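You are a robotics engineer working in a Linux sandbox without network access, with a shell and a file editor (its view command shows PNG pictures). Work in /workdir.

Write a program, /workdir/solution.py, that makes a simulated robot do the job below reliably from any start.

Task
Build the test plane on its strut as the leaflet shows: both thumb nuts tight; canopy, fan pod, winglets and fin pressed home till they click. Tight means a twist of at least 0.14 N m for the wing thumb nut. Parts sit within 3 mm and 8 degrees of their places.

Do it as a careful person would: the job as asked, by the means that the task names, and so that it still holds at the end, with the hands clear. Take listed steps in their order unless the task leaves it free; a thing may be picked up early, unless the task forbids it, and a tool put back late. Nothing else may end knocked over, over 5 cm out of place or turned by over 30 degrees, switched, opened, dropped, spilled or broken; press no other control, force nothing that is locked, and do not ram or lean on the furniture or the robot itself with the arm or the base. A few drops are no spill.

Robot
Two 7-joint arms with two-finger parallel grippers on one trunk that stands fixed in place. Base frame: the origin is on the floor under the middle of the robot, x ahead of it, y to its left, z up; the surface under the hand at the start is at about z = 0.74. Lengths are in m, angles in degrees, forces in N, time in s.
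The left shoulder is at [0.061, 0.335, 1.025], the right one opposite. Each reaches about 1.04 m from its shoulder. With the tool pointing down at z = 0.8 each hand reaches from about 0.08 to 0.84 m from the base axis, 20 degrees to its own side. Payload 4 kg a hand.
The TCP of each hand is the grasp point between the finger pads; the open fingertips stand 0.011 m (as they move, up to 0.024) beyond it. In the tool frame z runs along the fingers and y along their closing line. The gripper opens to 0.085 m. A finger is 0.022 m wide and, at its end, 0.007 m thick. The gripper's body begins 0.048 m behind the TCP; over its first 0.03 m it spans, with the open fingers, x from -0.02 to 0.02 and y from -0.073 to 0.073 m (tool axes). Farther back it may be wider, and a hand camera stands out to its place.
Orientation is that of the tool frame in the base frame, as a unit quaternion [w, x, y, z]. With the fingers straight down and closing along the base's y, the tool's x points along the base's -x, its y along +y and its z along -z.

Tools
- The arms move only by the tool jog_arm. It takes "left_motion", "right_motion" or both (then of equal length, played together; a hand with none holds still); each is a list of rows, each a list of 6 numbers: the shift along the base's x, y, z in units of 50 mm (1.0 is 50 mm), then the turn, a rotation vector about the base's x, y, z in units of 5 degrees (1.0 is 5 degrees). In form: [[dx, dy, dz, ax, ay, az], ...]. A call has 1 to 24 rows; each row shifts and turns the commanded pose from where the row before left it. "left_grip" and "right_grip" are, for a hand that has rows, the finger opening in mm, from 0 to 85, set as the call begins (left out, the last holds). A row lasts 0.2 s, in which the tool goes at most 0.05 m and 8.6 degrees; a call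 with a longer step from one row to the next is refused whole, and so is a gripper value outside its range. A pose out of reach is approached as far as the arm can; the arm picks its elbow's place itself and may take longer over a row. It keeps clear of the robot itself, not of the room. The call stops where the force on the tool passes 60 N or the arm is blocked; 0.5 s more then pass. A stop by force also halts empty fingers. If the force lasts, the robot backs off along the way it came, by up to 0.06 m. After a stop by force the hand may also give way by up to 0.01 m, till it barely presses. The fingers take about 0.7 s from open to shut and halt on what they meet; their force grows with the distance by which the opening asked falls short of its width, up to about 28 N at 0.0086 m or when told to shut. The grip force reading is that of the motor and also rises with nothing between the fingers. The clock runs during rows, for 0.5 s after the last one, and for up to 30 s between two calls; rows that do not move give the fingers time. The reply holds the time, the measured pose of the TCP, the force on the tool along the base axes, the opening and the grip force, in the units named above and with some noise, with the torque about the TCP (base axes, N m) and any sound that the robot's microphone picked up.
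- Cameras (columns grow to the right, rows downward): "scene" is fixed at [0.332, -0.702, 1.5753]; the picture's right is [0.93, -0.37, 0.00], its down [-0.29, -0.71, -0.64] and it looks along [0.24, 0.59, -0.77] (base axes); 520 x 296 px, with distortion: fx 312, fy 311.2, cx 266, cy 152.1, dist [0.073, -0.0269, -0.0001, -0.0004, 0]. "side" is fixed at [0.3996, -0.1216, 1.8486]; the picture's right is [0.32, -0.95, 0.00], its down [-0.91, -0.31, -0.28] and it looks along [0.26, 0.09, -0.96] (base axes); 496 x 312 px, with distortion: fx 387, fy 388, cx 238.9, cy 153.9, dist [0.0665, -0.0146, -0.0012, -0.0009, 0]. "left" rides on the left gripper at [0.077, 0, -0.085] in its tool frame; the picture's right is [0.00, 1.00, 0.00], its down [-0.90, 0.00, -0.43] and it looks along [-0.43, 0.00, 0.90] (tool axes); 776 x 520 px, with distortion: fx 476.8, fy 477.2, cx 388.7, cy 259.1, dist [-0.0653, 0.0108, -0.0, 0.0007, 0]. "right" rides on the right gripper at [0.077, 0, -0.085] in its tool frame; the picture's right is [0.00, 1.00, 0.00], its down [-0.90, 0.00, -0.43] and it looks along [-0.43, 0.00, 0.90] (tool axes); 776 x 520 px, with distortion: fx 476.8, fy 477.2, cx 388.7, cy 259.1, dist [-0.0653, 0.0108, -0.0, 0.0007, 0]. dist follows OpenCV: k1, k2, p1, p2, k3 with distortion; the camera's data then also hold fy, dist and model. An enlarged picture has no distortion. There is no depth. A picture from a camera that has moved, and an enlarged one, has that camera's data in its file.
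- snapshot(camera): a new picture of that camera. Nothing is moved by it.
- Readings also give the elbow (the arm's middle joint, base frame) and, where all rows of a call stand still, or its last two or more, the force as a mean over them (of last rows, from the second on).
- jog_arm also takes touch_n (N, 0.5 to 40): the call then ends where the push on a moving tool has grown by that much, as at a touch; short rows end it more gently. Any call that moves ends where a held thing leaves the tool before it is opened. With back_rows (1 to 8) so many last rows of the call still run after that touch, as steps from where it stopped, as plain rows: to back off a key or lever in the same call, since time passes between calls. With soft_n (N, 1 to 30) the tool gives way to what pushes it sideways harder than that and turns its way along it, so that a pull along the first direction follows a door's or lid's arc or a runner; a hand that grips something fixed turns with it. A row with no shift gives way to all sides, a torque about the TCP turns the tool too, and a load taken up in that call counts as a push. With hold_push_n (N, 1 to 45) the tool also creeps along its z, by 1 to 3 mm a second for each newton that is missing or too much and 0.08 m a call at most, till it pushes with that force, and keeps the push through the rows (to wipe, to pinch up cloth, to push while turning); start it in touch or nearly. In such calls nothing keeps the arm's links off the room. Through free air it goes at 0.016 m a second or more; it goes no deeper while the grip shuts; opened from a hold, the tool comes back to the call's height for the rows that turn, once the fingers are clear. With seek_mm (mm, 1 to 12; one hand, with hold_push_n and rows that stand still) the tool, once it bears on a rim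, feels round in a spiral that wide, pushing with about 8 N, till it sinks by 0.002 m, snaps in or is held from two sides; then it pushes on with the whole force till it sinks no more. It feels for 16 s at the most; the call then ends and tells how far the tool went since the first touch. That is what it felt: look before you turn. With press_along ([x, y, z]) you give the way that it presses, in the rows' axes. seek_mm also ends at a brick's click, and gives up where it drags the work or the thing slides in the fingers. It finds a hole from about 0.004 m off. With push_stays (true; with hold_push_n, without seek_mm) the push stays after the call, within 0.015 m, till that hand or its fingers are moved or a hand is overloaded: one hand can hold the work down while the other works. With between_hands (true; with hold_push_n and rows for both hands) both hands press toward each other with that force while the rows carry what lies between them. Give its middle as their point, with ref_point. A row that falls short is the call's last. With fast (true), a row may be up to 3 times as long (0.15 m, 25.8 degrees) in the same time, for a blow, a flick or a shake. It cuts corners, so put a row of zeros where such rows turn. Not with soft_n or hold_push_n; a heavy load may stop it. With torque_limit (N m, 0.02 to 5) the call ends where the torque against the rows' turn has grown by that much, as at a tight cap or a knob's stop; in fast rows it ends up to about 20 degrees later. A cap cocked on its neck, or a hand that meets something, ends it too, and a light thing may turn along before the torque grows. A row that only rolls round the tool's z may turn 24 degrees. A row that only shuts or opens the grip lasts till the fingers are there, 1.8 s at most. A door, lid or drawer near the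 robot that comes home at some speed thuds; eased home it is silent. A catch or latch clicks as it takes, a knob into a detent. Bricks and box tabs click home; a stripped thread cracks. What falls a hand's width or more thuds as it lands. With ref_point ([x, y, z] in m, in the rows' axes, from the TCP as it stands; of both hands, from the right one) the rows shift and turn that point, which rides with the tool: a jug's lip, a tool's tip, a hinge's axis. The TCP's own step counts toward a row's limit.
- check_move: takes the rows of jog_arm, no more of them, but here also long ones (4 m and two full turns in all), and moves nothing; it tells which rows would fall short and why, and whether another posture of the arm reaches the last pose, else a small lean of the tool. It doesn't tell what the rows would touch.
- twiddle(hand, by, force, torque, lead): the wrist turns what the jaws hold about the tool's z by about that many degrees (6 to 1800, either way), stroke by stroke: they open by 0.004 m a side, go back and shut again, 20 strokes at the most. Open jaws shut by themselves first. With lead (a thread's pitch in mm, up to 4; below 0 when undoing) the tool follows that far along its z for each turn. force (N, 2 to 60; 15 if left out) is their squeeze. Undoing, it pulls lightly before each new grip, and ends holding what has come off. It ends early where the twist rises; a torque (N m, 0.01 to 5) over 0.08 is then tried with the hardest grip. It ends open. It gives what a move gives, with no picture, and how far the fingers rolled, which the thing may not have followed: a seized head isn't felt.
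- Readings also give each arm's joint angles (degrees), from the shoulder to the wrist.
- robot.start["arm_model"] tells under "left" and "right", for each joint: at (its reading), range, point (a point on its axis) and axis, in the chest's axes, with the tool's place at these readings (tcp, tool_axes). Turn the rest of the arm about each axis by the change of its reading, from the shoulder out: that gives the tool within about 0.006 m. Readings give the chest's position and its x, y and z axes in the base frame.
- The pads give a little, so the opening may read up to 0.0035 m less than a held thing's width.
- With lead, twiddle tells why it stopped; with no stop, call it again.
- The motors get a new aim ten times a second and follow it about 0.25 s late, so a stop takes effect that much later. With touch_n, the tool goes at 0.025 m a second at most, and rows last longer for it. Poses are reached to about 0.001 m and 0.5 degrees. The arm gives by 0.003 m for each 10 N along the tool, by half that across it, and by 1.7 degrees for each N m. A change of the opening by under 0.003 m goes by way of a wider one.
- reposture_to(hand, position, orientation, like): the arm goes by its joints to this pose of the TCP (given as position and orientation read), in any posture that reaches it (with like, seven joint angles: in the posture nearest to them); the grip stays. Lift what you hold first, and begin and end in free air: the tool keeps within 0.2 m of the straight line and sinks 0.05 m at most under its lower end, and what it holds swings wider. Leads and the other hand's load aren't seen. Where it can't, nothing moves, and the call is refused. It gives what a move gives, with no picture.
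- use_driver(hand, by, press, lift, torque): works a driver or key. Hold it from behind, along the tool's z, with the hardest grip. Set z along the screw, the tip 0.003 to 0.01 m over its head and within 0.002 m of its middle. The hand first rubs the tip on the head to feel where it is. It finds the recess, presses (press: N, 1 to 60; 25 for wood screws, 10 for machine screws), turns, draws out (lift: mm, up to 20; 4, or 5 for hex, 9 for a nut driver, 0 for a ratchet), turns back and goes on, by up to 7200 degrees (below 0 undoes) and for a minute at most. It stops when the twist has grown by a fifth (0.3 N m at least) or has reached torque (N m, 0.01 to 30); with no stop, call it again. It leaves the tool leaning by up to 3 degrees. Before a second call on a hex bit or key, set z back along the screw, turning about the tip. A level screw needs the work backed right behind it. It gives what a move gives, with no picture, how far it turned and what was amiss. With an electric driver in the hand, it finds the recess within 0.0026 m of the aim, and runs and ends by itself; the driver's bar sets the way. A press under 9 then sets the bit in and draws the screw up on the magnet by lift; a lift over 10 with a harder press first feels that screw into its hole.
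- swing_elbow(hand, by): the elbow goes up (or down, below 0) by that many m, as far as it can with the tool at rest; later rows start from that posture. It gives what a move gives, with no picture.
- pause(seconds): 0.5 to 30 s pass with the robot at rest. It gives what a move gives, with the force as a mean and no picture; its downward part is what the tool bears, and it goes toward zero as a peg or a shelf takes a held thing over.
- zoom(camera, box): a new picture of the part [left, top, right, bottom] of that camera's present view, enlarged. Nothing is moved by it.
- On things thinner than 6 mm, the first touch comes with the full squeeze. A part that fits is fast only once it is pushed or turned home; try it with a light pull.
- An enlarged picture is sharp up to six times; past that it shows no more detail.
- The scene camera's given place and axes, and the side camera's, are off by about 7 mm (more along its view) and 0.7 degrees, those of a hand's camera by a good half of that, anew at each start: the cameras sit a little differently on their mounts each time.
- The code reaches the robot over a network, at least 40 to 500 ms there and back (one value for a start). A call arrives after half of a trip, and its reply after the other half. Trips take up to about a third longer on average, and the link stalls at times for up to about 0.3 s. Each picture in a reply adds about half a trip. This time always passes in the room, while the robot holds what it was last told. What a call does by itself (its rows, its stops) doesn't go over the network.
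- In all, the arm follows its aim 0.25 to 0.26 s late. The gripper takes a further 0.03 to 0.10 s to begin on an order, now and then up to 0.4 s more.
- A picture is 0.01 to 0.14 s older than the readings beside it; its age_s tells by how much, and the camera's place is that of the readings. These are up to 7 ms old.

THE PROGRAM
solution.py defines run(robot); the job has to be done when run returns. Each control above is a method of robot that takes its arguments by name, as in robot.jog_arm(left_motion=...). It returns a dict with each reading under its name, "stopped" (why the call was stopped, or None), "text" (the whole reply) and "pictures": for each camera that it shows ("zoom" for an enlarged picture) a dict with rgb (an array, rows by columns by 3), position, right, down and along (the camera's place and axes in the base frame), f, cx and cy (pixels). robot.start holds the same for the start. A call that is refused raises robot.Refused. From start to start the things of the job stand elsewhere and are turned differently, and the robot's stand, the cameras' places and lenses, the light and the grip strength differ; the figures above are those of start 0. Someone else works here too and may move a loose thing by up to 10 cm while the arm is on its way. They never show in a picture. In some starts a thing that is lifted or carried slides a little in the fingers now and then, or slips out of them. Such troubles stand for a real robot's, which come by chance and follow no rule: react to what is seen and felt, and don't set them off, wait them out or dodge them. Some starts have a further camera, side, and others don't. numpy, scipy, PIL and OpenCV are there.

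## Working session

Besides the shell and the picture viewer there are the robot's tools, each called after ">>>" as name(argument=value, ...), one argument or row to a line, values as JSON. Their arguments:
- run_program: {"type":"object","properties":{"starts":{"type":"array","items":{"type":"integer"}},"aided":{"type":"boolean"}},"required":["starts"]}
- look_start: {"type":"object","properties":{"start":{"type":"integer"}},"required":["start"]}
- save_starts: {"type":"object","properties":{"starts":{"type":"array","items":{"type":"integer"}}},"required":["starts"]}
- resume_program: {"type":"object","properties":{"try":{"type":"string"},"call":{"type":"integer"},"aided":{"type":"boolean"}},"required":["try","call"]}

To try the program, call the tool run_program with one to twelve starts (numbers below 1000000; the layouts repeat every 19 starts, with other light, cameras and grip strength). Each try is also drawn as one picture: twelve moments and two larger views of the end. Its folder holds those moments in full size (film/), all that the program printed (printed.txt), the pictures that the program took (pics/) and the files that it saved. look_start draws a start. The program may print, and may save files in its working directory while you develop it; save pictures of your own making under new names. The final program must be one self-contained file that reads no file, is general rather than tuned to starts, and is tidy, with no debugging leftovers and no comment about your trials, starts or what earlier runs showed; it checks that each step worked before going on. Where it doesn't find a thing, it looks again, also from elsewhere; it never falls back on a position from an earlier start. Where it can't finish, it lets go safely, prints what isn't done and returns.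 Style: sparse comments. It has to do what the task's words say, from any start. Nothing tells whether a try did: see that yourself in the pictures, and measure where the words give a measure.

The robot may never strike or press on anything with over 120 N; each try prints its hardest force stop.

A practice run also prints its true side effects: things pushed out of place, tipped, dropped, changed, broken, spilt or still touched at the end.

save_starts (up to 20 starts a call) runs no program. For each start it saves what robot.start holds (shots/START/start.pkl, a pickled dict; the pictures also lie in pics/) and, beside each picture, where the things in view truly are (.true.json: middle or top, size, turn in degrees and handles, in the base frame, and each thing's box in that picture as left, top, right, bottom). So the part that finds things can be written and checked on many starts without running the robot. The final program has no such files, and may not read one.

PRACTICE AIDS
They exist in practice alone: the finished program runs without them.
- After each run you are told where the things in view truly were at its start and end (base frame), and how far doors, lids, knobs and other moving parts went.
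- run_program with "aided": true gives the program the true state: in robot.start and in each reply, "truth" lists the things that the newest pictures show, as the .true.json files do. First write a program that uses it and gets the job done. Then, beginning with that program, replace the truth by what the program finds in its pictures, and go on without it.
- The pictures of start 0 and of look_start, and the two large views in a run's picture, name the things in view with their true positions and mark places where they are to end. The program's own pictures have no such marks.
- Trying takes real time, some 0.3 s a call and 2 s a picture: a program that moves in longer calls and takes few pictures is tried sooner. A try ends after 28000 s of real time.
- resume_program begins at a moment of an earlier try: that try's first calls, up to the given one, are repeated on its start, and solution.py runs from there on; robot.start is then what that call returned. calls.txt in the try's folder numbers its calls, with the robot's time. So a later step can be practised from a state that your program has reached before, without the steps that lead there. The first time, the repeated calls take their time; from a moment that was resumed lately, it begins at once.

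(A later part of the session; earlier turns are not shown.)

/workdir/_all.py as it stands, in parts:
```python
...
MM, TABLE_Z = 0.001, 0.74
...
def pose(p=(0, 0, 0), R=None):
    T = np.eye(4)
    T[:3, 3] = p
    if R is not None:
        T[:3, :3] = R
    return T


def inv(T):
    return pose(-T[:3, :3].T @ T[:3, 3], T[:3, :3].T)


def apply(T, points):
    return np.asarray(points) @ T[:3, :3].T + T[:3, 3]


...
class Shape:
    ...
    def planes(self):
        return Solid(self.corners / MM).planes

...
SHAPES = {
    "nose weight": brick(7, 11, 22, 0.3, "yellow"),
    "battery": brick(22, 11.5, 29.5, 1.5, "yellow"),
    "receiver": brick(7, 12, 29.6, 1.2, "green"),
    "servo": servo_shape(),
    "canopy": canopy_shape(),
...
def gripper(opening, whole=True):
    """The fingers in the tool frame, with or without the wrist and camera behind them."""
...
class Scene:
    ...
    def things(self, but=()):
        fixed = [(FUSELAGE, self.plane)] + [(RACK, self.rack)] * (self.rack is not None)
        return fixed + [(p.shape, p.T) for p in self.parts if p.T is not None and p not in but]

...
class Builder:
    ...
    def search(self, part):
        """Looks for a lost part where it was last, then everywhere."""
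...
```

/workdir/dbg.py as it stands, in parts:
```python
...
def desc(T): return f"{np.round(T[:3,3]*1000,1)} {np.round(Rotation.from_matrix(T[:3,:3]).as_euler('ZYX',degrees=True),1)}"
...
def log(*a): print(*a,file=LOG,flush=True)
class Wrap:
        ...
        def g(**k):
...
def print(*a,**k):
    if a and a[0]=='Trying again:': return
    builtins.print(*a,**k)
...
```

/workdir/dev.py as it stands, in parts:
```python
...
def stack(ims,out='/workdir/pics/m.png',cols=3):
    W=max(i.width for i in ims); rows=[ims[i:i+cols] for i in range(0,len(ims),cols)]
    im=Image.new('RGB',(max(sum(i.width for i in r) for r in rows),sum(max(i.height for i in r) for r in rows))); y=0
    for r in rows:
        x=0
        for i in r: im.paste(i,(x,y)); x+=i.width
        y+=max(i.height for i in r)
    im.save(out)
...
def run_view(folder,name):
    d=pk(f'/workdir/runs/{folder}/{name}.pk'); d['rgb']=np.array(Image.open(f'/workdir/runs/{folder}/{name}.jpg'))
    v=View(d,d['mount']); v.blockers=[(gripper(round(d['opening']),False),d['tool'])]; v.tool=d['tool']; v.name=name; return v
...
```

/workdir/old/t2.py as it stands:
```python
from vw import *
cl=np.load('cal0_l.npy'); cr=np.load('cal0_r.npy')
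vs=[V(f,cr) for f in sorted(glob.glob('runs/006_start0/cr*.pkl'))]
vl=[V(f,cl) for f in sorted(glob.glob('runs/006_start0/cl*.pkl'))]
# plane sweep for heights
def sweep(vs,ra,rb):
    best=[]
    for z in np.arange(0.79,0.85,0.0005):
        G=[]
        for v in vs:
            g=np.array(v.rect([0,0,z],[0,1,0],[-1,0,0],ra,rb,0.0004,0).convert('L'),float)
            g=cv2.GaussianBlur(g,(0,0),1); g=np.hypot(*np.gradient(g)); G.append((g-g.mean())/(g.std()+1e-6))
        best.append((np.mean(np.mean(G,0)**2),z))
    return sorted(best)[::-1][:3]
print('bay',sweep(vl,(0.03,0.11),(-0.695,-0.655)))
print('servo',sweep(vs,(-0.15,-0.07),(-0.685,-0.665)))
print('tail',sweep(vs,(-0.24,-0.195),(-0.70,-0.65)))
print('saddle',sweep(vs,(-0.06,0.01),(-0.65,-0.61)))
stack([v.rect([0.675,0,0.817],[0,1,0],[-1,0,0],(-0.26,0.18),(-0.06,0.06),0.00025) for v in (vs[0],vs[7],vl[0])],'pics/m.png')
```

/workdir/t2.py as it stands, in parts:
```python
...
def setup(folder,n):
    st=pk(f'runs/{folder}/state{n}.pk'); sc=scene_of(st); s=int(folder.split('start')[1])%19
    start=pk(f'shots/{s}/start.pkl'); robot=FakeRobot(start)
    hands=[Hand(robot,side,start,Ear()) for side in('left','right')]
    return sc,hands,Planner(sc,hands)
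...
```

```bash
cd /workdir && grep -h 'seek_mm' runs/0[2-4]*/log.txt | sed 's/.*stopped in row [0-9]* ([a-z]* hand): //' | sed 's/[0-9.]\+/N/g' | sort | uniq -c | cut -c1-250; cat > t5.py <<'E'
import glob,re
for f in sorted(glob.glob('runs/03[2-9]_*/log.txt')+glob.glob('runs/04*/log.txt')):
    L=open(f).read().split('\n'); 
    for i,l in enumerate(L):
        if re.match(r'== MOVE thumb nut \w+ mount',l):
            out=[]; hold=None
            for m in L[i+1:i+70]:
                if m.startswith(('== MOVE','== SITS','!! NOT S','!! TROUBLE')): out.append(m[:6]); break
                if m.startswith('   hold'): hold=m; out.append(('SLID ' if 'SLID' in m else '')+re.sub(r'.*true \(','',m)[:18])
                elif hold and 'grip=' in m: out.append('|')
                elif hold and ('touch_n=4' in m or 'hold_push' in m) and '|' not in out:
                    z=re.search(r'-> \[\s*\S+\s+\S+\s+(\S+?)\s*\]',m)[1]; out.append(('S' if 'seek' in m else 'P' if 'hold_push' in m else 'T' if 'TOUCH' in m else '')+z)
            if any(o[0] in 'STP' for o in out[1:-1]) or out[-1]!='== SIT': print(f[5:16],*out)
            else: print('   ok',*out[:2],end='')
E
python3 t5.py | cut -c1-400
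```

```text
      1 #N tN jog_ l hold_push_n=N press_along=[-N, -N, -N] seek_mm=N motion=N -> [N N N] tiltN F [-N, N, N] wN J [-N  N] the left tool went since the first touch: [N, -N, -N]
      1 #N tN jog_ l hold_push_n=N press_along=[-N, -N, -N] seek_mm=N motion=N -> [N N N] tiltN F [N, N, N] wN J [-N  N] the left tool went since the first touch: [N, -N, -N]
      1 #N tN jog_ l hold_push_n=N press_along=[N, -N, -N] seek_mm=N motion=N -> [N  N N] tiltN F [-N, N, N] wN J [   N -N] the left tool went since the first touch: [-N, -N, N]
      1 #N tN jog_ l hold_push_n=N press_along=[N, -N, -N] seek_mm=N motion=N -> [N  N N] tiltN F [N, N, N] wN J [  N -N] the left tool went since the first touch: [-N, -N, -N]
      1 #N tN jog_ l hold_push_n=N press_along=[N, -N, -N] seek_mm=N motion=N -> [N N N] tiltN F [N, N, N] wN J [-N  N] the left tool went since the first touch: [N, -N, -N]
      1 #N tN jog_ r hold_push_n=N press_along=[-N, -N, -N] seek_mm=N motion=N -> [N   N N ] tiltN F [-N, N, N] wN J [-N N] the right tool went since the first touch: [-N, -N, N]
      1 #N tN jog_ r hold_push_n=N press_along=[-N, -N, -N] seek_mm=N motion=N -> [N  N  N] tiltN F [-N, -N, N] wN J [-N  N] the right tool went since the first touch: [-N, -N, N]
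      1 #N tN jog_ r hold_push_n=N press_along=[-N, -N, -N] seek_mm=N motion=N -> [N  N N ] tiltN F [-N, -N, N] wN J [-N  N] the right tool went since the first touch: [N, N, -N]
      1 #N tN jog_ r hold_push_n=N press_along=[-N, -N, -N] seek_mm=N motion=N -> [N  N N] tiltN F [N, N, N] wN J [-N  N] the right tool went since the first touch: [-N, -N, N]
      1 #N tN jog_ r hold_push_n=N press_along=[-N, -N, -N] seek_mm=N motion=N -> [N -N N] tiltN F [-N, -N, N] wN J [-N N] the right tool went since the first touch: [N, -N, N]
      1 #N tN jog_ r hold_push_n=N press_along=[-N, -N, -N] seek_mm=N motion=N -> [N N N] tiltN F [-N, -N, N] wN J [-N N] the right tool went since the first touch: [-N, N, -N]
      1 #N tN jog_ r hold_push_n=N press_along=[-N, N, -N] seek_mm=N motion=N -> [N -N N] tiltN F [-N, N, N] wN J [  -N -N] the right tool went since the first touch: [N, -N, -N]
      1 #N tN jog_ r hold_push_n=N press_along=[N, -N, -N] seek_mm=N motion=N -> [ N -N   N] tiltN F [-N, N, N] wN J [-N N] the right tool went since the first touch: [-N, -N, N]
      1 #N tN jog_ r hold_push_n=N press_along=[N, -N, -N] seek_mm=N motion=N -> [ N -N  N] tiltN F [-N, N, N] wN J [ N N] the right tool went since the first touch: [-N, -N, N]
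      1 #N tN jog_ r hold_push_n=N press_along=[N, -N, -N] seek_mm=N motion=N -> [ N -N  N] tiltN F [N, -N, N] wN J [-N -N] the right tool went since the first touch: [-N, N, -N]
      1 #N tN jog_ r hold_push_n=N press_along=[N, N, -N] seek_mm=N motion=N -> [N N N ] tiltN F [N, N, N] wN J [  N -N] the right tool went since the first touch: [-N, N, -N]
      1 #N tN jog_ r hold_push_n=N press_along=[N, N, -N] seek_mm=N motion=N -> [N N N] tiltN F [-N, -N, N] wN J [-N -N] the right tool went since the first touch: [-N, -N, -N]
    148 it sank and bears again, or is held from two sides; 
      1 it sank and bears again, or is held from two sides; the commanded pose is now the measured one
      1 the held thing left the tool; 
032_start47 [0.4, -0.4, 0.3],  T868.2 T868.2 S861.2 | == SIT
032_start47 [0.4, 0.2, -0.6],  T867.1 P862.5 | == SIT
032_start49 [1.3, -0.2, -0.7], T866.6 T867. S861.6 | == SIT
   ok [-0.3, -0.4, -0.7] 862.9033_start51 !! TRO
033_start51 [0.2, -0.3, -0.2], T867.5 T867.5 S861.6 | == SIT
033_start51 [1.2, 0.4, 0.3], 1 T869.4 T864.4 | == SIT
033_start52 [0.6, -0.0, 0.0],  T867.1 T867.1 S861.3 | == SIT
033_start52 !! TRO
033_start52 [0.4, 0.4, -0.7],  T863. | == SIT
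033_start55 [-0.1, 0.3, 0.3],  T867.1 T867.3 S862.8 | | | !! NOT
033_start55 [0.5, -0.1, 0.7],  T870.4 T870.5 S864.1 | == SIT
   ok [-0.2, 0.5, 0.1],  863.2033_start56 [0.0, -0.4, 0.0],  T867.8 T868. S861.4 | == SIT
033_start56 [-0.2, -0.1, -0.8] T868.1 T868.1 S860.7 | == SIT
034_start52 !! TRO
034_start52 [0.7, 0.3, -0.5],  T863.4 | == SIT
   ok [1.0, 0.1, 0.7], 3 864.8034_start53 [0.0, -0.1, -0.3], T867. T867.5 S862.1 | == SIT
034_start53 [-0.3, -0.1, -0.5] T868.1 T863.5 | == SIT
034_start55 [0.0, 0.3, 0.0], 0 868.3 T868.3 S861.6 | == SIT
034_start55 [-0.0, 0.4, -0.6], T867. 862.1 | == SIT
035_start57 [1.7, 0.1, -0.3],  T866.8 T866.8 S860.9 | == SIT
035_start57 [-0.1, 0.4, -0.5], T868.3 P863.9 | == SIT
035_start58 [0.2, 0.3, -0.2],  T863.4 | == SIT
   ok [1.6, -0.1, -0.0], 863.8035_start61 [1.0, -0.2, -0.1], T866.3 T861.6 | == SIT
035_start61 [1.2, -0.1, -0.4], T866.7 P862.7 | == SIT
   ok [0.4, 0.2, -0.3],  863.6035_start63 [-0.2, -0.1, -0.3] T866.8 P862.4 | == SIT
035_start65 [1.5, 0.2, -0.5],  T867.5 T867.2 S856.1 | == SIT
035_start65 [0.3, 0.2, -0.2],  T867.5 T867.3 S859.3 P859.1 | == SIT
036_start59 [-0.5, 0.0, -0.1], T866.4 T867. S860.2 | == SIT
036_start59 [-0.2, -0.5, -0.3] T867.9 T867.1 P862.5 | == SIT
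036_start62 [0.3, 0.4, -0.6],  T866.8 T866.6 S860.8 | == SIT
   ok [-0.1, 0.2, -0.2], 861.6036_start64 [-0.4, 0.1, -0.2], T867.2 T867.2 S861. | == SIT
036_start64 [1.6, 0.5, -0.3],  T869.4 T869.2 S863.5 | == SIT
036_start66 [1.5, -0.7, -0.8], T861.9 | == SIT
036_start66 [1.2, -0.0, 0.1],  T861.5 | == SIT
037_start65 [1.4, 0.2, -0.6],  T868.2 T867.9 S861.5 | == SIT
037_start65 [0.9, -0.3, -0.6], T866.9 T866.9 S860.4 | == SIT
037_start68 [0.0, 0.4, -0.1],  T866.7 T867.4 S861.1 | == SIT
037_start68 [1.6, -0.0, -0.7], T868.4 T868.4 S861.8 | == SIT
   ok [1.2, 0.1, -0.3],  861.5   ok [0.9, 0.2, -0.7],  862.7037_start70 [0.9, -0.4, -0.6], T867.9 T868.1 S861.9 | == SIT
037_start70 [0.5, 0.4, 0.1], 0 T867.4 T867.3 S861.5 | == SIT
037_start71 [1.6, -0.5, -0.4], T867.5 T867.6 S861.3 | == SIT
   ok [1.4, 0.1, -1.0],  863.7037_start73 [1.5, 0.0, -0.0],  T868.2 T867.1 P862.5 | == SIT
   ok [-0.0, 0.1, -0.2], 862.7038_start74 [-0.0, -0.3, 0.3], T868.8 T868.9 S862.6 | == SIT
038_start74 [0.2, 0.2, -0.5],  T869.3 T869. S863.2 | == SIT
038_start75 [0.5, 0.1, 0.1], 1 T868.2 T867.7 S861.9 | == SIT
038_start75 !! TRO
038_start75 [-0.3, 0.2, 0.0],  T862.4 | == SIT
   ok [-0.7, -0.3, 0.0], 862.1038_start76 [1.5, 0.2, -0.2],  T867.1 P862.9 | == SIT
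038_start77 [0.8, 0.6, -0.3],  T867.4 T867.4 S861.2 | == SIT
038_start77 [1.6, 0.2, -0.7],  T862.6 | == SIT
038_start78 !! TRO
   ok [-0.7, 0.7, -0.5], 862.9038_start78 [0.3, 0.1, -1.1],  T862.6 | == SIT
038_start79 [-0.3, -0.1, -0.1] T868.3 T868.4 S861.9 | == SIT
038_start79 !! TRO
038_start79 [0.3, -0.4, -0.2], T867.4 T862. | == SIT
038_start80 [0.1, 0.1, -0.5],  T867.1 T862. | == SIT
   ok [0.9, 0.6, -0.9],  862.3   ok [1.4, 0.3, -0.2],  862.3   ok [-0.2, -0.1, -0.3] 861.7041_start80 SLID [0.1, 0.2, -2.5],  T860.4 P860.4 | == SIT
   ok [0.7, -0.8, -0.4], 862.6   ok [0.0, 0.1, 0.4], 1 863.   ok [0.1, 0.5, -0.7],  863.9041_start83 [0.8, 0.1, -0.9],  T868.2 T868.7 S862.2 | == SIT
   ok [-0.1, 0.1, -0.6], 863.1041_start85 [1.3, 0.3, -0.7],  T867.1 T867.4 S861.6 | == SIT
041_start85 [1.6, -0.3, -2.6], T866.1 P866.1 | | | !! NOT
   ok [0.2, -0.3, -0.8], 864.   ok [0.9, 0.0, -0.2],  863.8041_start87 [1.0, 0.0, -0.9],  T861.6 | == SIT
   ok [-0.3, -0.1, -0.7] 862.8041_start88 [0.8, 0.3, 0.0], 0 T867.3 T867.9 S861.3 | == SIT
041_start88 [0.6, 0.2, -0.7],  T869.2 T869.3 S861.4 | == SIT
041_start89 [1.1, -0.4, 0.2],  T867.1 T866.7 S861.1 | == SIT
   ok [0.6, -0.2, -0.4], 862.8
```

```bash
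cd /workdir && cat > t6.py <<'E'
from t2 import *
F='041_start85'
print([f for f in sorted(os.listdir('runs/'+F)) if f.startswith(('state','ident'))])
sc,hands,pl=setup(F,291)
ims=[]
for n,at in (('v287',[692.7,118.5,853.1]),('v321',[687.9,116.8,852.1])):
    v=run_view(F,n); ims.append(Image.open(f'runs/{F}/{n}.jpg').resize((776,520)))
    off=pk(f'runs/{F}/state291.pk')['hands'][1][1]; T=pose(np.array(at)*MM-off,v.tool[:3,:3]); g=gripper(34)
    print(n,off,desc(T))
    for shape,P in sc.things():
        pts=apply(inv(T),apply(P,shape.skin)); d=np.min([(pts@s.planes[:,:3].T+s.planes[:,3]).max(1) for s in g.solids],0)
        if d.min()<0.01: print('  ',[k for k,s in SHAPES.items() if s is shape],round(d.min()*1000,1),np.round(pts[d.argmin()]*1000,1),np.round(apply(T,pts[d.argmin()])*1000,1))
stack(ims,cols=2)
E
python3 t6.py
```

```text
['ident283.pk', 'ident316.pk', 'ident348.pk', 'ident380.pk', 'ident413.pk', 'state040.pk', 'state056.pk', 'state074.pk', 'state092.pk', 'state109.pk', 'state125.pk', 'state144.pk', 'state163.pk', 'state189.pk', 'state212.pk', 'state231.pk', 'state260.pk', 'state291.pk', 'state325.pk', 'state357.pk', 'state388.pk']
v287 [ 0.00032188 -0.00025261  0.        ] [692.38 118.75 853.1 ] ypr [-90.87  43.84 180.  ]
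   [] 4.4 [-9.7 28.1 26.4] [664.7 144.5 840.8]
   ['wing'] 5.6 [12.5 28.3 27.4] [664.3 129.2 824.6]
v321 [ 0.00032188 -0.00025261  0.        ] [687.58 117.05 852.1 ] ypr [  81.1   -52.67 -179.58]
   [] 3.0 [  5.3 -26.7  25.8] [664.7 144.5 840.8]
   ['wing'] 5.1 [-17.3 -30.5  22.8] [658.4 129.1 824.6]
```

View /workdir/pics/m.png

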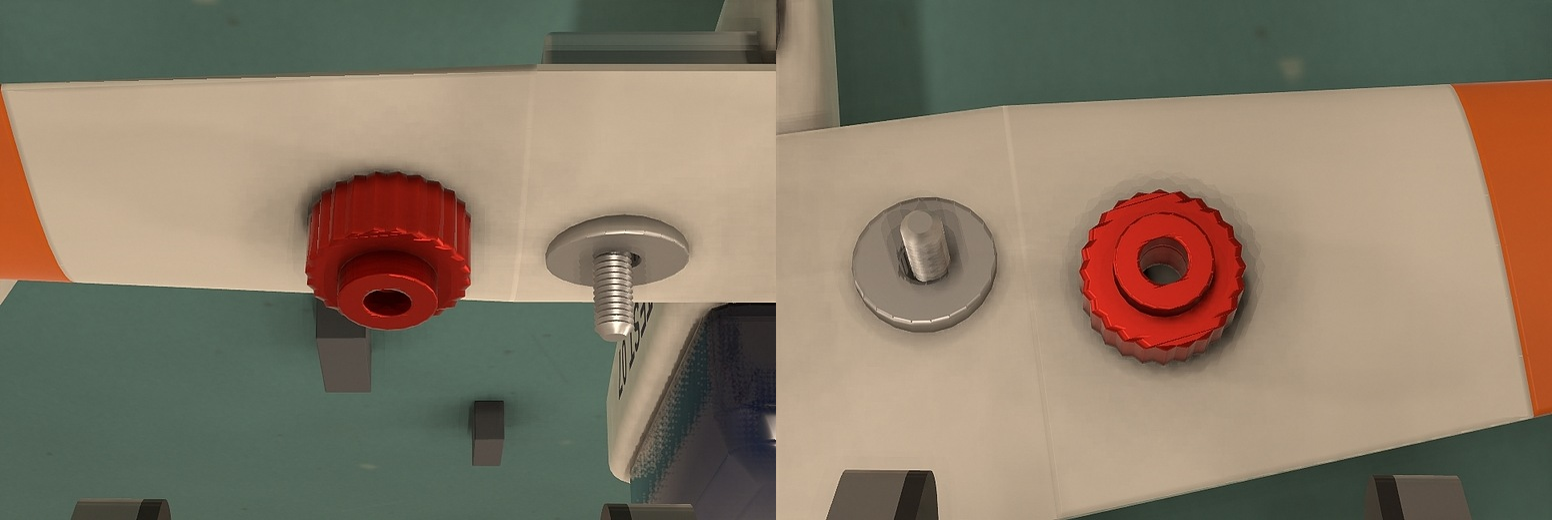

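```bash
cd /workdir; wc -l src/*.py; cat src/g_build.py
```

```text
   247 src/a_geometry.py
   135 src/b_shapes.py
   254 src/c_vision.py
   247 src/d_hand.py
   393 src/e_scene.py
   433 src/f_plan.py
   550 src/g_build.py
  2259 total


# ---------------------------------------------------------------- the job

NUT_WIDTH, TIGHT = 19.7, 0.2


class Dropped(Trouble):
    """The part has left the fingers."""


class Builder:
    def __init__(self, robot):
        self.ear = Ear()
        self.hands = [Hand(robot, side, robot.start, self.ear) for side in ("left", "right")]
        self.scene = self.planner = None
        self.wide_views, self.tight = [], set()

    # Looking

    def use(self, hand):
        for other in self.hands:
            if other is not hand and norm(other.aim[:3, 3] - other.home[:3, 3]) > 0.02:
                other.travel([other.home])
        return hand

    def nearer_first(self, point):
        return sorted(self.hands, key=lambda hand: norm(point - hand.shoulder))

    def look(self, target, distance, yaw, lean, hands=None, radius=None):
        """A picture of the target from the side `yaw`, or None if no hand gets there."""
        for hand in hands or self.nearer_first(target):
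            T = hand.viewpoint(target, distance, yaw, lean)
            if T is None:
                continue
            if self.planner and self.planner.space(None).gap(steps([T, hand.overhead(T)]), gripper(85), 0, 0.01) < 4 * MM:
                continue
            try:
                self.use(hand).travel([T], grip=85)
            except Trouble:
                continue
            if radius:
                return hand.picture(target, radius)
            view = hand.picture()
            view.known = self.scene.things() if self.scene else []
            self.wide_views.append(view)
            return view
        return None

    def overviews(self, plane):
        for along, x in ((-0.43, 0.42), (-0.27, 0.5), (-0.3, 0.77), (0.27, 0.77), (0.29, 0.48)):
            yield np.r_[x, plane[1, 3] + along, TABLE_Z], 0.42, 0, 20

    def survey(self):
        for hand in sorted(self.hands, key=lambda hand: abs(hand.at[1, 3] - hand.shoulder[1])):
            hand.reposture(hand.viewpoint(np.r_[0.62, 0.8 * hand.shoulder[1], TABLE_Z], 0.5, 0, 25.4))
            self.wide_views.append(hand.picture())
        plane = find_fuselage(self.wide_views)
        for y in (0, 0.5, -0.5):
            if plane is None:
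                self.look(np.r_[0.62, y, TABLE_Z], 0.42, 0, 20)
                plane = find_fuselage(self.wide_views)
        if plane is None:
            raise Trouble("the fuselage is not to be seen")
        fits, overviews = [], list(self.overviews(plane))
        for hand in self.hands[::-1]:
            for overview in [o for o in overviews if self.nearer_first(o[0])[0] is hand]:
                self.look(*overview)
            for aside in (0, 25, -25):
                for yaw, distance in ((-125, 0.3), (-45, 0.19), (45, 0.3), (125, 0.19)):
                    self.look(plane[:3, 3], distance, heading(plane[:3, 3] - hand.shoulder) + yaw + aside, 0, [hand])
                fit = calibrate([view for view in self.wide_views if view.mount is hand.mount], plane)
                if fit.score > 0.45:
                    break
            fits.append(fit)
        if min(fit.score for fit in fits) < 0.3:
            raise Trouble("the cameras' pictures do not fit the fuselage")
        plane = shifted(fits[0].T, (fits[1].T - fits[0].T)[:3, 3] / 2)
        for hand, fit in zip(self.hands[::-1], fits):
            hand.offset = (fit.T - plane)[:3, 3] * [1, 1, 0]
            hand.aim = shifted(hand.aim, -hand.offset)
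            for view in self.wide_views:
                if view.mount is hand.mount:
                    view.stated = shifted(view.stated, -hand.offset)
        scene = self.scene = Scene(plane, leaflet(), self.wide_views)
        scene.find_rack(self.wide_views)
        for part in scene.parts[::-1]:
            scene.find_racked(part, self.wide_views)
        for part in scene.parts:
            if part.kind in ASKEW:
                scene.recognise(part, self.wide_views)
        scene.map_floor()
        self.planner = Planner(scene, self.hands)

    def lookouts(self, near):
        plane = self.scene.plane
        if near is not None:
            for yaw in (0, 90, -90):
                yield np.r_[near[:2], TABLE_Z], 0.3, yaw, 15 * (not yaw)
        yield from self.overviews(plane)
        for yaw, along in itertools.product((180, 90, -90, 0), (-0.15, 0.1)):
            yield apply(plane, [along, 0, -DECK_HEIGHT]), 0.3, yaw, -15
        for x, along in itertools.product((0.36, 0.92), (-0.45, -0.15, 0.15, 0.4)):
            yield np.r_[x, plane[1, 3] + along, TABLE_Z], 0.36, 0, 20

    def search(self, part):
        """Looks for a lost part where it was last, then everywhere."""
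        scene, views, rays, tried, near = self.scene, [], [], [], part.last_seen
        place = self.planner.place_for(part)
        if near is not None and norm((scene.seat(place)[:3, 3] - near)[:2]) < 0.05 and place is self.next_task()[1]:
            self.finish(part, place)
        for view in filter(None, (self.look(*lookout) for lookout in self.lookouts(near) if part.T is None)):
            views.append(view)
            if scene.rack is None:
                scene.find_rack(views)
            scene.find_racked(part, views)
            if part.T is None and part.kind in PROPPED and not part.fell and len(views) > 1:
                scene.recognise(part, views[-4:])
            latest = scene.rays(part, view)
            for point in scene.sightings(part, latest, rays)[:3]:
                if part.T is None and sum(norm(point - other) < 0.015 for other in tried) < 2:
                    tried.append(point)
                    self.examine(part, point, views)
            rays += latest
        part.sought = part.T is None
        scene.map_floor()

    def examine(self, part, point, views):
        """Takes close views of what may be the part."""
        views = best_views(views, part.shape, pose(point - part.shape.middle), self.scene.things([part]), 3)
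        score, T = max(itertools.chain(*self.scene.guesses(part, point, views), [(0, None)]), key=lambda guess: guess[0])
        if score > 0.4:
            part.T = T
            views = (view for view in itertools.islice(self.close_views(part, EY, -5, 0.5), 4) if self.scene.rays(part, view))
            views = list(itertools.islice(views, 2))
            part.T = None
            if len(views) > 1:
                self.scene.identify(part, point, views)

    def close_views(self, part, side, lean, share=0.7):
        """Enlarged views of the part, first from one side of it and the opposite one, then from others."""
        others, distance, taken = self.scene.things([part]), 0.2 + 0.6 * part.shape.radius, []
        for more, yaw in itertools.product((0, 15), (0, 180, 25, 155, -25, 205, 60, 120, -60, 240)):
            for hand in self.nearer_first(part.centre):
                T = hand.viewpoint(part.centre, distance, heading(side) + yaw, lean + more)
                if T is None:
                    continue
                lens = hand.lens
                lens.stated = T @ CAMERA_IN_TOOL
                open_ = self.scene.floor.gap_under(np.linspace(part.centre, lens.T[:3, 3], 30)[8:]) > 0.012
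                if open_ and all(angle(lens.T[:3, 2], view.T[:3, 2]) > 25 for view in taken) and \
                        shown_share(lens, part.shape, part.T, others) > share:
                    view = self.look(part.centre, distance, heading(side) + yaw, lean + more, [hand], part.shape.radius + 0.01)
                    if view:
                        taken.append(view)
                        yield view
                        break

    def study(self, part):
        """Sees from its flanks which end of the canopy slopes more, or how a wing or tailplane leans."""
        scene, canopy, views = self.scene, part.kind == "canopy", []
        for view in self.close_views(part, part.T[:3, int(canopy)], -25 if canopy else -5):
            views.append(view)
            if canopy or len(views) > 1:
                best, other = scene.either_end(part, part.T, views, [2, 1.5, 1, 0.7] if canopy else [6, 4, 3, 2, 1.5, 1, 0.7])
                if best.score < 0.3:
                    part.lose(part.centre)
                    raise Trouble(f"the {part.kind} has moved")
                if best.score > other.score + 0.08 / len(views) or not canopy:
                    scene.settle(part, best.T, views)
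                    part.studied = True
                    return

    def find_top(self, part):
        """Sees by its label which way up a fallen brick is."""
        for view in self.close_views(part, part.T[:3, 2] + 0.01 * EX, -25 * (abs(part.T[2, 2]) < 0.7)):
            for T, other in itertools.permutations(part.T @ twin for twin in twins(part.kind)):
                label = find_edges(view, LABELS[part.kind], T, 0.7 * MM, self.scene.things([part]))
                if label and len(label["at"]) > 10 and unit(view.T[:3, 3] - part.centre) @ T[:3, 2] > 0.5:
                    part.T, part.studied = T if label["strength"].mean() > 0.4 else other, True
                    return

    # Handling

    def carry(self, hand, width, way_in, way_out=()):
        try:
            hand.travel(way_in, way_out)
        finally:
            self.still_held(hand, width)

    def still_held(self, hand, width):
        if hand.opening < max(1.5, width / 2 - 3) or "left the tool" in (hand.reply["stopped"] or ""):
            raise Dropped("a part slipped out of the fingers")

    def leave(self, hand, way):
        """Opens the fingers and withdraws them."""
        hand.grip(max(way.opening, hand.opening + 7))
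        shift = (hand.at - way.poses[0])[:3, 3]
        hand.follow([(hand.within_reach(shifted(T, shift)), 20 * MM) for T in way.poses[1:]])

    def pick(self, part, move):
        """Takes the part; gives the poses by which it is to be lifted."""
        hand, (way, out), planned, grasp = self.use(move.hand), move.pick, part.T, move.grasp
        hand.travel(way.poses[-1:], grip=way.opening)
        if not self.scene.check(part, hand.picture(part.centre, part.shape.radius + 0.02)):
            part.lose(part.centre)
            raise Trouble(f"the {part.kind} has moved")
        distance, turning = apart(planned, part.T)
        if distance > 4 * MM or turning > 5:
            raise Trouble(f"the {part.kind} lies otherwise than planned")
        goal, *poses = [hand.within_reach(part.T @ inv(planned) @ T, 3 * MM) for T in way.poses]
        gap = self.scene.floor.gap_under(apply(goal, gripper(round(grasp.width)).corners))
        flat = apply(part.T, part.shape.corners)[:, 2].max() < TABLE_Z + 11 * MM
        goal = shifted(goal, EZ * np.clip((0.4 - 0.8 * flat) * MM - gap, -2 * MM * flat, 2 * MM))
        near = shifted(goal, 5 * MM * unit((poses[0] - goal)[:3, 3]))
        if hand.follow([(T, 8 * MM) for T in poses[-2::-1] + [near]], rest=0, touch_n=4):
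            if hand.line(goal, 2.5 * MM, rest=0, touch_n=4):
                hand.home_in(goal, 1.1 * MM)
        reached = apart(hand.at, goal)[0] < 3 * MM
        if reached:
            hand.jog([STILL] * 3, 0)
        widths = [grasp.width] if grasp.square else [grasp.width + 3] + [pinch.width for pinch in PINCHES[part.kind]]
        wedge = 6 * (part.kind in PLATES and grasp.width > 5)
        if not reached or not max(1.5, min(widths) - 3.5 - 1.5 * wedge) < hand.opening < widths[0] + 3 + wedge:
            hand.failed.append(goal)
            hand.grip(way.opening)
            hand.follow([(T, 20 * MM) for T in poses])
            part.lose(part.centre)
            raise Trouble(f"the fingers missed the {part.kind}")
        shift = (hand.at - out.poses[0])[:3, 3]
        return [hand.within_reach(pose(T[:3, 3] + shift, hand.aim[:3, :3]), 3 * MM) for T in out.poses[1:]]

    def in_hand(self, hand, part, view, margin=0.25):
        """The held part's pose in the tool frame. It is taken to have slid if that fits the view better by the margin."""
        axes, closing, T = np.kron(np.eye(2), hand.at[:3, :3]), hand.at[:3, 1], hand.at @ part.hold
        slack = axes * [1.5e-3, 5e-4, 2e-4, 0.004, 0.05 if part.kind in PROPPED else 0.01, 0.004]
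        starts = [shifted(T, closing * y * MM) for y in (0, 1, -1)]
        edge_on = part.kind in PLATES and hand.opening < 8
        if part.kind in PLATES and not edge_on:
            # Held by its edges, a plate settles along their wedge and turns in its own plane.
            wedge = T[:3, 2] - closing * (closing @ T[:3, 2])
            starts += [shifted(T, wedge * along * MM) for along in (3, -3, -6, -9, -12)]
            slack = np.c_[slack, np.r_[wedge, 0, 0, 0] * 1.5e-3, np.r_[0, 0, 0, T[:3, 1]] * 0.05]
        firm = max((fit_edges([view], part.shape, start, slack, [2.5, 1.5, 1, 0.7, 0.5]) for start in starts),
                   key=lambda fit: fit.score - 10 * apart(fit.T, T)[0])
        T = shifted(T, closing * (closing @ (firm.T - T)[:3, 3]))
        starts = [shifted(T, -EZ * drop * MM) for drop in (0, 4, 8)]
        starts += [turned(T, turn(closing, a), hand.at[:3, 3]) for a in (10, -10, 20, -20) if not edge_on]
        slack = np.c_[axes * [5e-4, 5e-4, 5e-4, 0.006, 0.006 if edge_on else 0.1, 0.006], 3e-3 * np.eye(6)[2]]
        slid = max((fit_edges([view], part.shape, start, slack, [4, 3, 2, 1.5, 1, 0.7, 0.5]) for start in starts),
                   key=lambda fit: fit.score * min(fit.count, 40))
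        return inv(hand.at) @ (slid if slid.score > max(firm.score + margin, 0.7) and slid.count >= 25 else firm).T

    def lower(self, part, move):
        """Sets the held part down at the move's goal."""
        hand, goal = move.hand, move.goal @ inv(part.hold)
        if hand.line(shifted(goal, 6 * MM * EZ), 5 * MM, rest=0, touch_n=2):
            hand.line(shifted(goal, -2 * MM * EZ), 1.5 * MM, touch_n=1.5)
        self.still_held(hand, move.grasp.width)
        self.leave(hand, move.put[0])
        self.scene.settle(part, move.landing, [], part.depth)
        view = hand.picture(part.centre, part.shape.radius + 0.03)
        if not (move.grasp.square and apart(move.goal, move.landing)[1] < 30 and self.scene.check(part, view)):
            studied, before = part.studied, part.T
            part.lose(part.centre)
            if not part.fell and part.kind in ASKEW:
                self.scene.recognise(part, [view])
            if studied and part.kind == "canopy" and part.T is not None:
                half_turn = turned(part.T, turn(EZ, 180), part.centre)
                part.T, part.studied = min(part.T, half_turn, key=lambda T: apart(T, before)[1]), True

    def set_down(self, part, move):
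        if move.grasp.square:
            view = move.hand.picture(apply(move.hand.at @ part.hold, part.shape.middle), part.shape.radius + 0.02)
            part.hold = self.in_hand(move.hand, part, view)
        part.depth = 0.0
        self.lower(part, move)

    def aim_at(self, part, place, move, margin):
        """Measures the held part against its place; gives the pose of the tool that seats it, and the way up."""
        hand, scene = move.hand, self.scene
        between = (apply(hand.at @ part.hold, part.shape.middle) + scene.seat(place)[:3, 3]) / 2
        view = hand.picture(between, max(part.shape.radius, 0.04) + 0.02)
        hold = self.in_hand(hand, part, view, margin)
        seat = shifted(scene.aligned(place, view, [(part.shape, hand.at @ hold)]) @ place.T, place.short * EZ) @ move.offset
        return seat @ inv(hold), seat[:3, 2]

    def insert(self, part, place, move):
        """Brings the held part into its place and pushes it home."""
        hand, travel = move.hand, place.depth - place.short
        for attempt, margin in enumerate((0.25 - 0.15 * part.fell, 0.03, 1, 0.03)):
            goal, up = self.aim_at(part, place, move, margin)
            for feel in (False, True):
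                hand.line(shifted(goal, (travel + 2.5 * MM) * up), 10 * MM, rest=0, touch_n=8)
                self.still_held(hand, move.grasp.width)
                hand.line(shifted(goal, -2 * MM * up * (not place.short)), 2.5 * MM, touch_n=4)
                self.still_held(hand, move.grasp.width)
                touch = (hand.at - goal)[:3, 3] @ up
                if feel and touch > (2 * MM if place.clicks else 0.6 * travel) and not self.clicked():
                    hand.push(-up, 8, seek_mm=2.5)
                    self.still_held(hand, move.grasp.width)
                height, aside = (hand.at - goal)[:3, 3] @ up, norm(cross((hand.at - goal)[:3, 3], up))
                if self.clicked() or (height < max(0.6 * travel, touch - 0.5 * travel) and aside < 5 * MM):
                    if hand.force @ up < -2:
                        hand.push(-up, 2)
                    self.push_till_click(hand, -up, (10, 16) if place.clicks else (8,) * int(height > 1.5 * MM))
                    if self.clicked() or not place.clicks or (attempt and feel):
                        return
            hand.line(hand.within_reach(shifted(goal, (travel + 15 * MM) * EZ), 3 * MM), 10 * MM, touch_n=12)
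            self.still_held(hand, move.grasp.width)
        raise Trouble(f"the {part.kind} does not go into its place")

    def mount(self, part, place, move):
        self.ear.clicks = min(self.ear.clicks, self.scene.catches())
        self.insert(part, place, move)
        self.leave(move.hand, move.put[0])
        if not self.finish(part, place, heading(move.offset[:3, 0]), move.hand):
            raise Trouble(f"the {part.kind} is not home")

    def clicked(self):
        return self.ear.clicks > self.scene.catches()

    def push_till_click(self, hand, direction, forces):
        start = hand.at
        for force in forces:
            if not self.clicked() and (hand.at - start)[:3, 3] @ direction < 0.012:
                hand.push(direction, force)

    def over(self, point, opening):
        """The hand that gets its fingertips to the point with the least lean, and its pose."""
        options = []
        for hand, tilt in itertools.product(self.hands, np.arange(0, 25, 0.5)):
            arm = point - hand.shoulder
            R = turn(unit(cross(arm, EZ)), tilt) @ turn(EZ, heading(arm)) @ UPRIGHT
            T = pose(point - tip_beyond(opening) * MM * R[:, 2], R)
            options.append((hand.strain(T) + tilt, hand, T))
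        return min(options, key=lambda option: option[0])[1:]

    def press(self, part, place):
        """Presses on the part with the fingertips until there is a click."""
        hand, T = self.over(apply(part.T, np.array(place.press) * MM), 1)
        self.use(hand).travel([hand.within_reach(shifted(T, 12 * MM * EZ), 3 * MM)], grip=1)
        if not hand.line(shifted(T, -4 * MM * EZ), 2 * MM, touch_n=2):
            self.push_till_click(hand, -EZ, (10, 18, 26))
        hand.line(hand.within_reach(shifted(hand.at, 0.05 * EZ)))

    def finish(self, part, place, spin=0, hand=None):
        """Makes sure that a part that was let go at its place is home; tells whether it is."""
        T = shifted(self.scene.seat(place), EZ * place.short * (part.kind == "thumb nut")) @ pose(R=turn(EZ, spin))
        home = (place.clicks and self.clicked()) or self.sits(part, place, T, hand)
        if place.clicks:
            if not self.clicked() and part.T is not None:
                self.press(part, place)
            home = self.clicked()
            if home:
                self.scene.settle(part, T, [], place.depth)
            elif part.T is not None:
                self.sits(part, place, T)
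        if home:
            self.scene.fill(place, part)
            for hand in self.hands:
                hand.failed = []
        return home

    def recheck(self):
        """After a catch has popped, presses the part home again or counts it as not mounted."""
        scene = self.scene
        for place, part in list(scene.filled.items()):
            if place.clicks and self.ear.clicks < scene.catches():
                if self.sits(part, place, scene.seat(place)):
                    self.press(part, place)
                else:
                    scene.empty(place)
        self.ear.clicks = max(self.ear.clicks, scene.catches())

    def sits(self, part, place, T, hand=None):
        """Measures the part against its base, first from where the hand is; tells whether it is at T."""
        self.scene.settle(part, T, [], place.depth)
        plate, best = part.kind in PLATES, None
        first = [hand.picture(part.centre, max(part.shape.radius, 0.04) + 0.02)] if hand and not plate else []
        for view in itertools.chain(first, itertools.islice(self.close_views(part, T[:3, 1], -25 * plate, 0.3), 2)):
            found = self.scene.in_place(part, place, view)
            best = found if found is not None else best
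            if found is not None and apart(found, T)[0] < 2.2 * MM and angle(found[:3, 2], T[:3, 2]) < 6:
                part.T = found
                return True
        part.T = best
        if best is None:
            part.lose(T[:3, 3])
        return False

    def shift(self, part, place, move):
        hand, width = move.hand, move.grasp.width
        way_out = self.pick(part, move)
        start, hold = part.T, inv(hand.at) @ part.T
        if move.grasp.square:
            hold = turned(hold, swing(hold[:3, :3] @ move.grasp.T[:3, 1], EY), np.zeros(3))
            hold = shifted(hold, -EY * (hold @ move.grasp.T)[1, 3])
        part.T, part.hold = None, hold
        try:
            try:
                self.carry(hand, width, move.put[1].poses[:0:-1], way_out)
                if move.offset is None:
                    self.set_down(part, move)
                else:
                    self.mount(part, place, move)
            except Dropped:
                raise
            except Trouble:
                hand.failed.append(move.put[0].poses[0])
                if hand.holding:
                    self.carry(hand, width, move.pick[1].poses[:0:-1])
                    self.lower(part, Move(hand, move.grasp, move.pick, start, move.pick, 0))
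                raise
        except Trouble as trouble:
            if hand.holding:
                if not isinstance(trouble, Dropped):
                    self.let_go(hand)
                part.lose(hand.at[:3, 3])
                part.fell, hand.holding = True, False
            raise

    def drag(self, part, move):
        hand, (way,), (out,) = self.use(move.hand), move.pick, move.put
        part.lose(apply(move.goal, part.shape.middle))
        hand.travel(way.poses[-1:], grip=1)
        hand.failed.append(way.poses[0])
        if hand.follow([(T, 8 * MM) for T in way.poses[-2::-1]], touch_n=4) or apart(hand.at, way.poses[0])[0] < 4 * MM:
            stroke = (out.poses[0] - way.poses[0])[:3, 3]
            if apply(way.poses[0], gripper(0).corners)[:, 2].min() < TABLE_Z + 4 * MM:
                hand.line(shifted(hand.aim, stroke), 5 * MM, touch_n=6)
            else:
                hand.push(-EZ, 3)
                hand.line(shifted(hand.aim, stroke), 5 * MM, hold_push_n=3, press_along=[0, 0, -1])
            hand.aim = hand.at
            way = out
        shift = (hand.at - way.poses[0])[:3, 3]
        hand.follow([(hand.within_reach(shifted(T, shift)), 10 * MM) for T in way.poses[1:]], touch_n=10)

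    def let_go(self, hand):
        """Lowers what the hand holds until it touches, and leaves it there."""
        hand.line(shifted(hand.aim, EZ * (TABLE_Z - hand.aim[2, 3])), 10 * MM, touch_n=2)
        hand.grip(hand.opening + 12)
        hand.line(hand.overhead(hand.at))

    def tighten(self, place):
        nut, seat = self.scene.filled[place], self.scene.seat(place)
        height = max((nut.T - seat)[2, 3], 0)
        hand, T = self.over(seat[:3, 3] + (5.5 * MM + height) * EZ, NUT_WIDTH)
        low = shifted(T, -height * EZ)
        wide, light, tight = NUT_WIDTH + 6.5, NUT_WIDTH - 3.5, False
        back = low @ pose(R=turn(EZ, -90))
        self.use(hand).travel([hand.within_reach(shifted(back, 0.035 * EZ))], grip=wide + 4)
        if not hand.line(shifted(back, height * EZ), 5 * MM, touch_n=4):
            hand.line(hand.within_reach(shifted(back, 0.06 * EZ)))
            raise Trouble("the fingers do not get round the thumb nut")
        for stroke in range(30):
            hand.home_in(shifted(back, height * EZ), 0.9 * MM)
            if not hand.roll(180, light, torque_limit=0.06) or stroke > 14:
                hand.grip(wide)
                hand.line(shifted(low, height * EZ))
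                tight = hand.twist(TIGHT)
            height = max(height - THREAD_PITCH / 2, 0)
            if tight:
                break
            hand.roll(-90 - (heading((inv(low) @ hand.aim)[:3, 0]) + 135) % 360 + 135, wide)
        hand.line(hand.within_reach(shifted(hand.at, 0.06 * EZ)))
        if not (self.sits(nut, place, seat, hand) and tight):
            if nut.T is None:
                self.scene.empty(place)
            raise Trouble("a thumb nut does not get tight")
        self.tight.add(place)

    def step(self, place):
        """One move towards filling the place."""
        scene = self.scene
        parts = [p for p in scene.parts if p.kind == place.kind and not p.mounted]
        for part in scene.parts:
            if part.T is None and (not part.sought or part is parts[0] and all(p.T is None for p in parts)):
                self.search(part)
        if place in scene.filled:
            return
        part = next((p for p in parts if p.T is not None), None)
        if part is None:
            raise Trouble(f"the {place.kind} is not to be found")
        doubtful = part.kind == "canopy" or (part.kind in LABELS and part.fell)
        if not part.studied and (doubtful or part.kind in PROPPED):
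            (self.find_top if part.kind in LABELS else self.study)(part)
        choice = (part, self.planner.relay(part, place)) if doubtful and not part.studied else self.planner.choose(place)
        if not choice or not choice[1]:
            part.lose(part.centre)
            raise Trouble(f"no way to take the {place.kind}")
        if choice[1].grasp:
            self.shift(choice[0], place, choice[1])
        else:
            self.drag(*choice)

    def next_task(self):
        nuts = [place for place in self.scene.places if place.kind == "thumb nut"]
        for place in self.scene.places:
            if place not in self.scene.filled:
                return self.step, place
            for nut in nuts[::-1] if place is nuts[-1] else ():
                if nut not in self.tight:
                    return self.tighten, nut
        return None

    def inspect(self):
        """Looks over the finished plane; gives a new task if a part has gone from it."""
        view = self.look(self.scene.plane[:3, 3], 0.38, 0, 0)
        for place, part in list(self.scene.filled.items()) if view else ():
            if place.clicks or part.kind == "aerial":
                alike, area = likeness([(view, view.uncovered([]))], part.shape, part.T, False)
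                if area > 100 * MM ** 2 and alike < 0.15:
                    self.scene.empty(place)
                    part.lose(part.centre)
        return self.next_task()

    def build(self):
        tries = collections.Counter()
        while task := self.next_task() or self.inspect():
            tries[task] += 1
            if tries[task] > 14:
                raise Trouble(f"the {task[1].kind} does not get done")
            for action in functools.partial(*task), self.recheck:
                try:
                    action()
                except Trouble as trouble:
                    print("Trying again:", trouble)

    def not_done(self):
        places = self.scene.places if self.scene else leaflet()
        missing = [f"{place.kind} not mounted" for place in places if not self.scene or place not in self.scene.filled]
        return missing + ["thumb nut not tight" for place in places if place.kind == "thumb nut" and place not in self.tight]


def run(robot):
    builder = Builder(robot)
    try:
        builder.survey()
        builder.build()
    except (Trouble, robot.Refused) as error:
        print("Giving up:", error)
    for hand in builder.hands:
        try:
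            if hand.at[2, 3] < TRAVEL_Z + 0.05:
                hand.travel([hand.home])
        except Trouble as trouble:
            print("Not withdrawn:", trouble)
    print("Not done: " + ", ".join(builder.not_done()) if builder.not_done() else "The test plane is built.")
```

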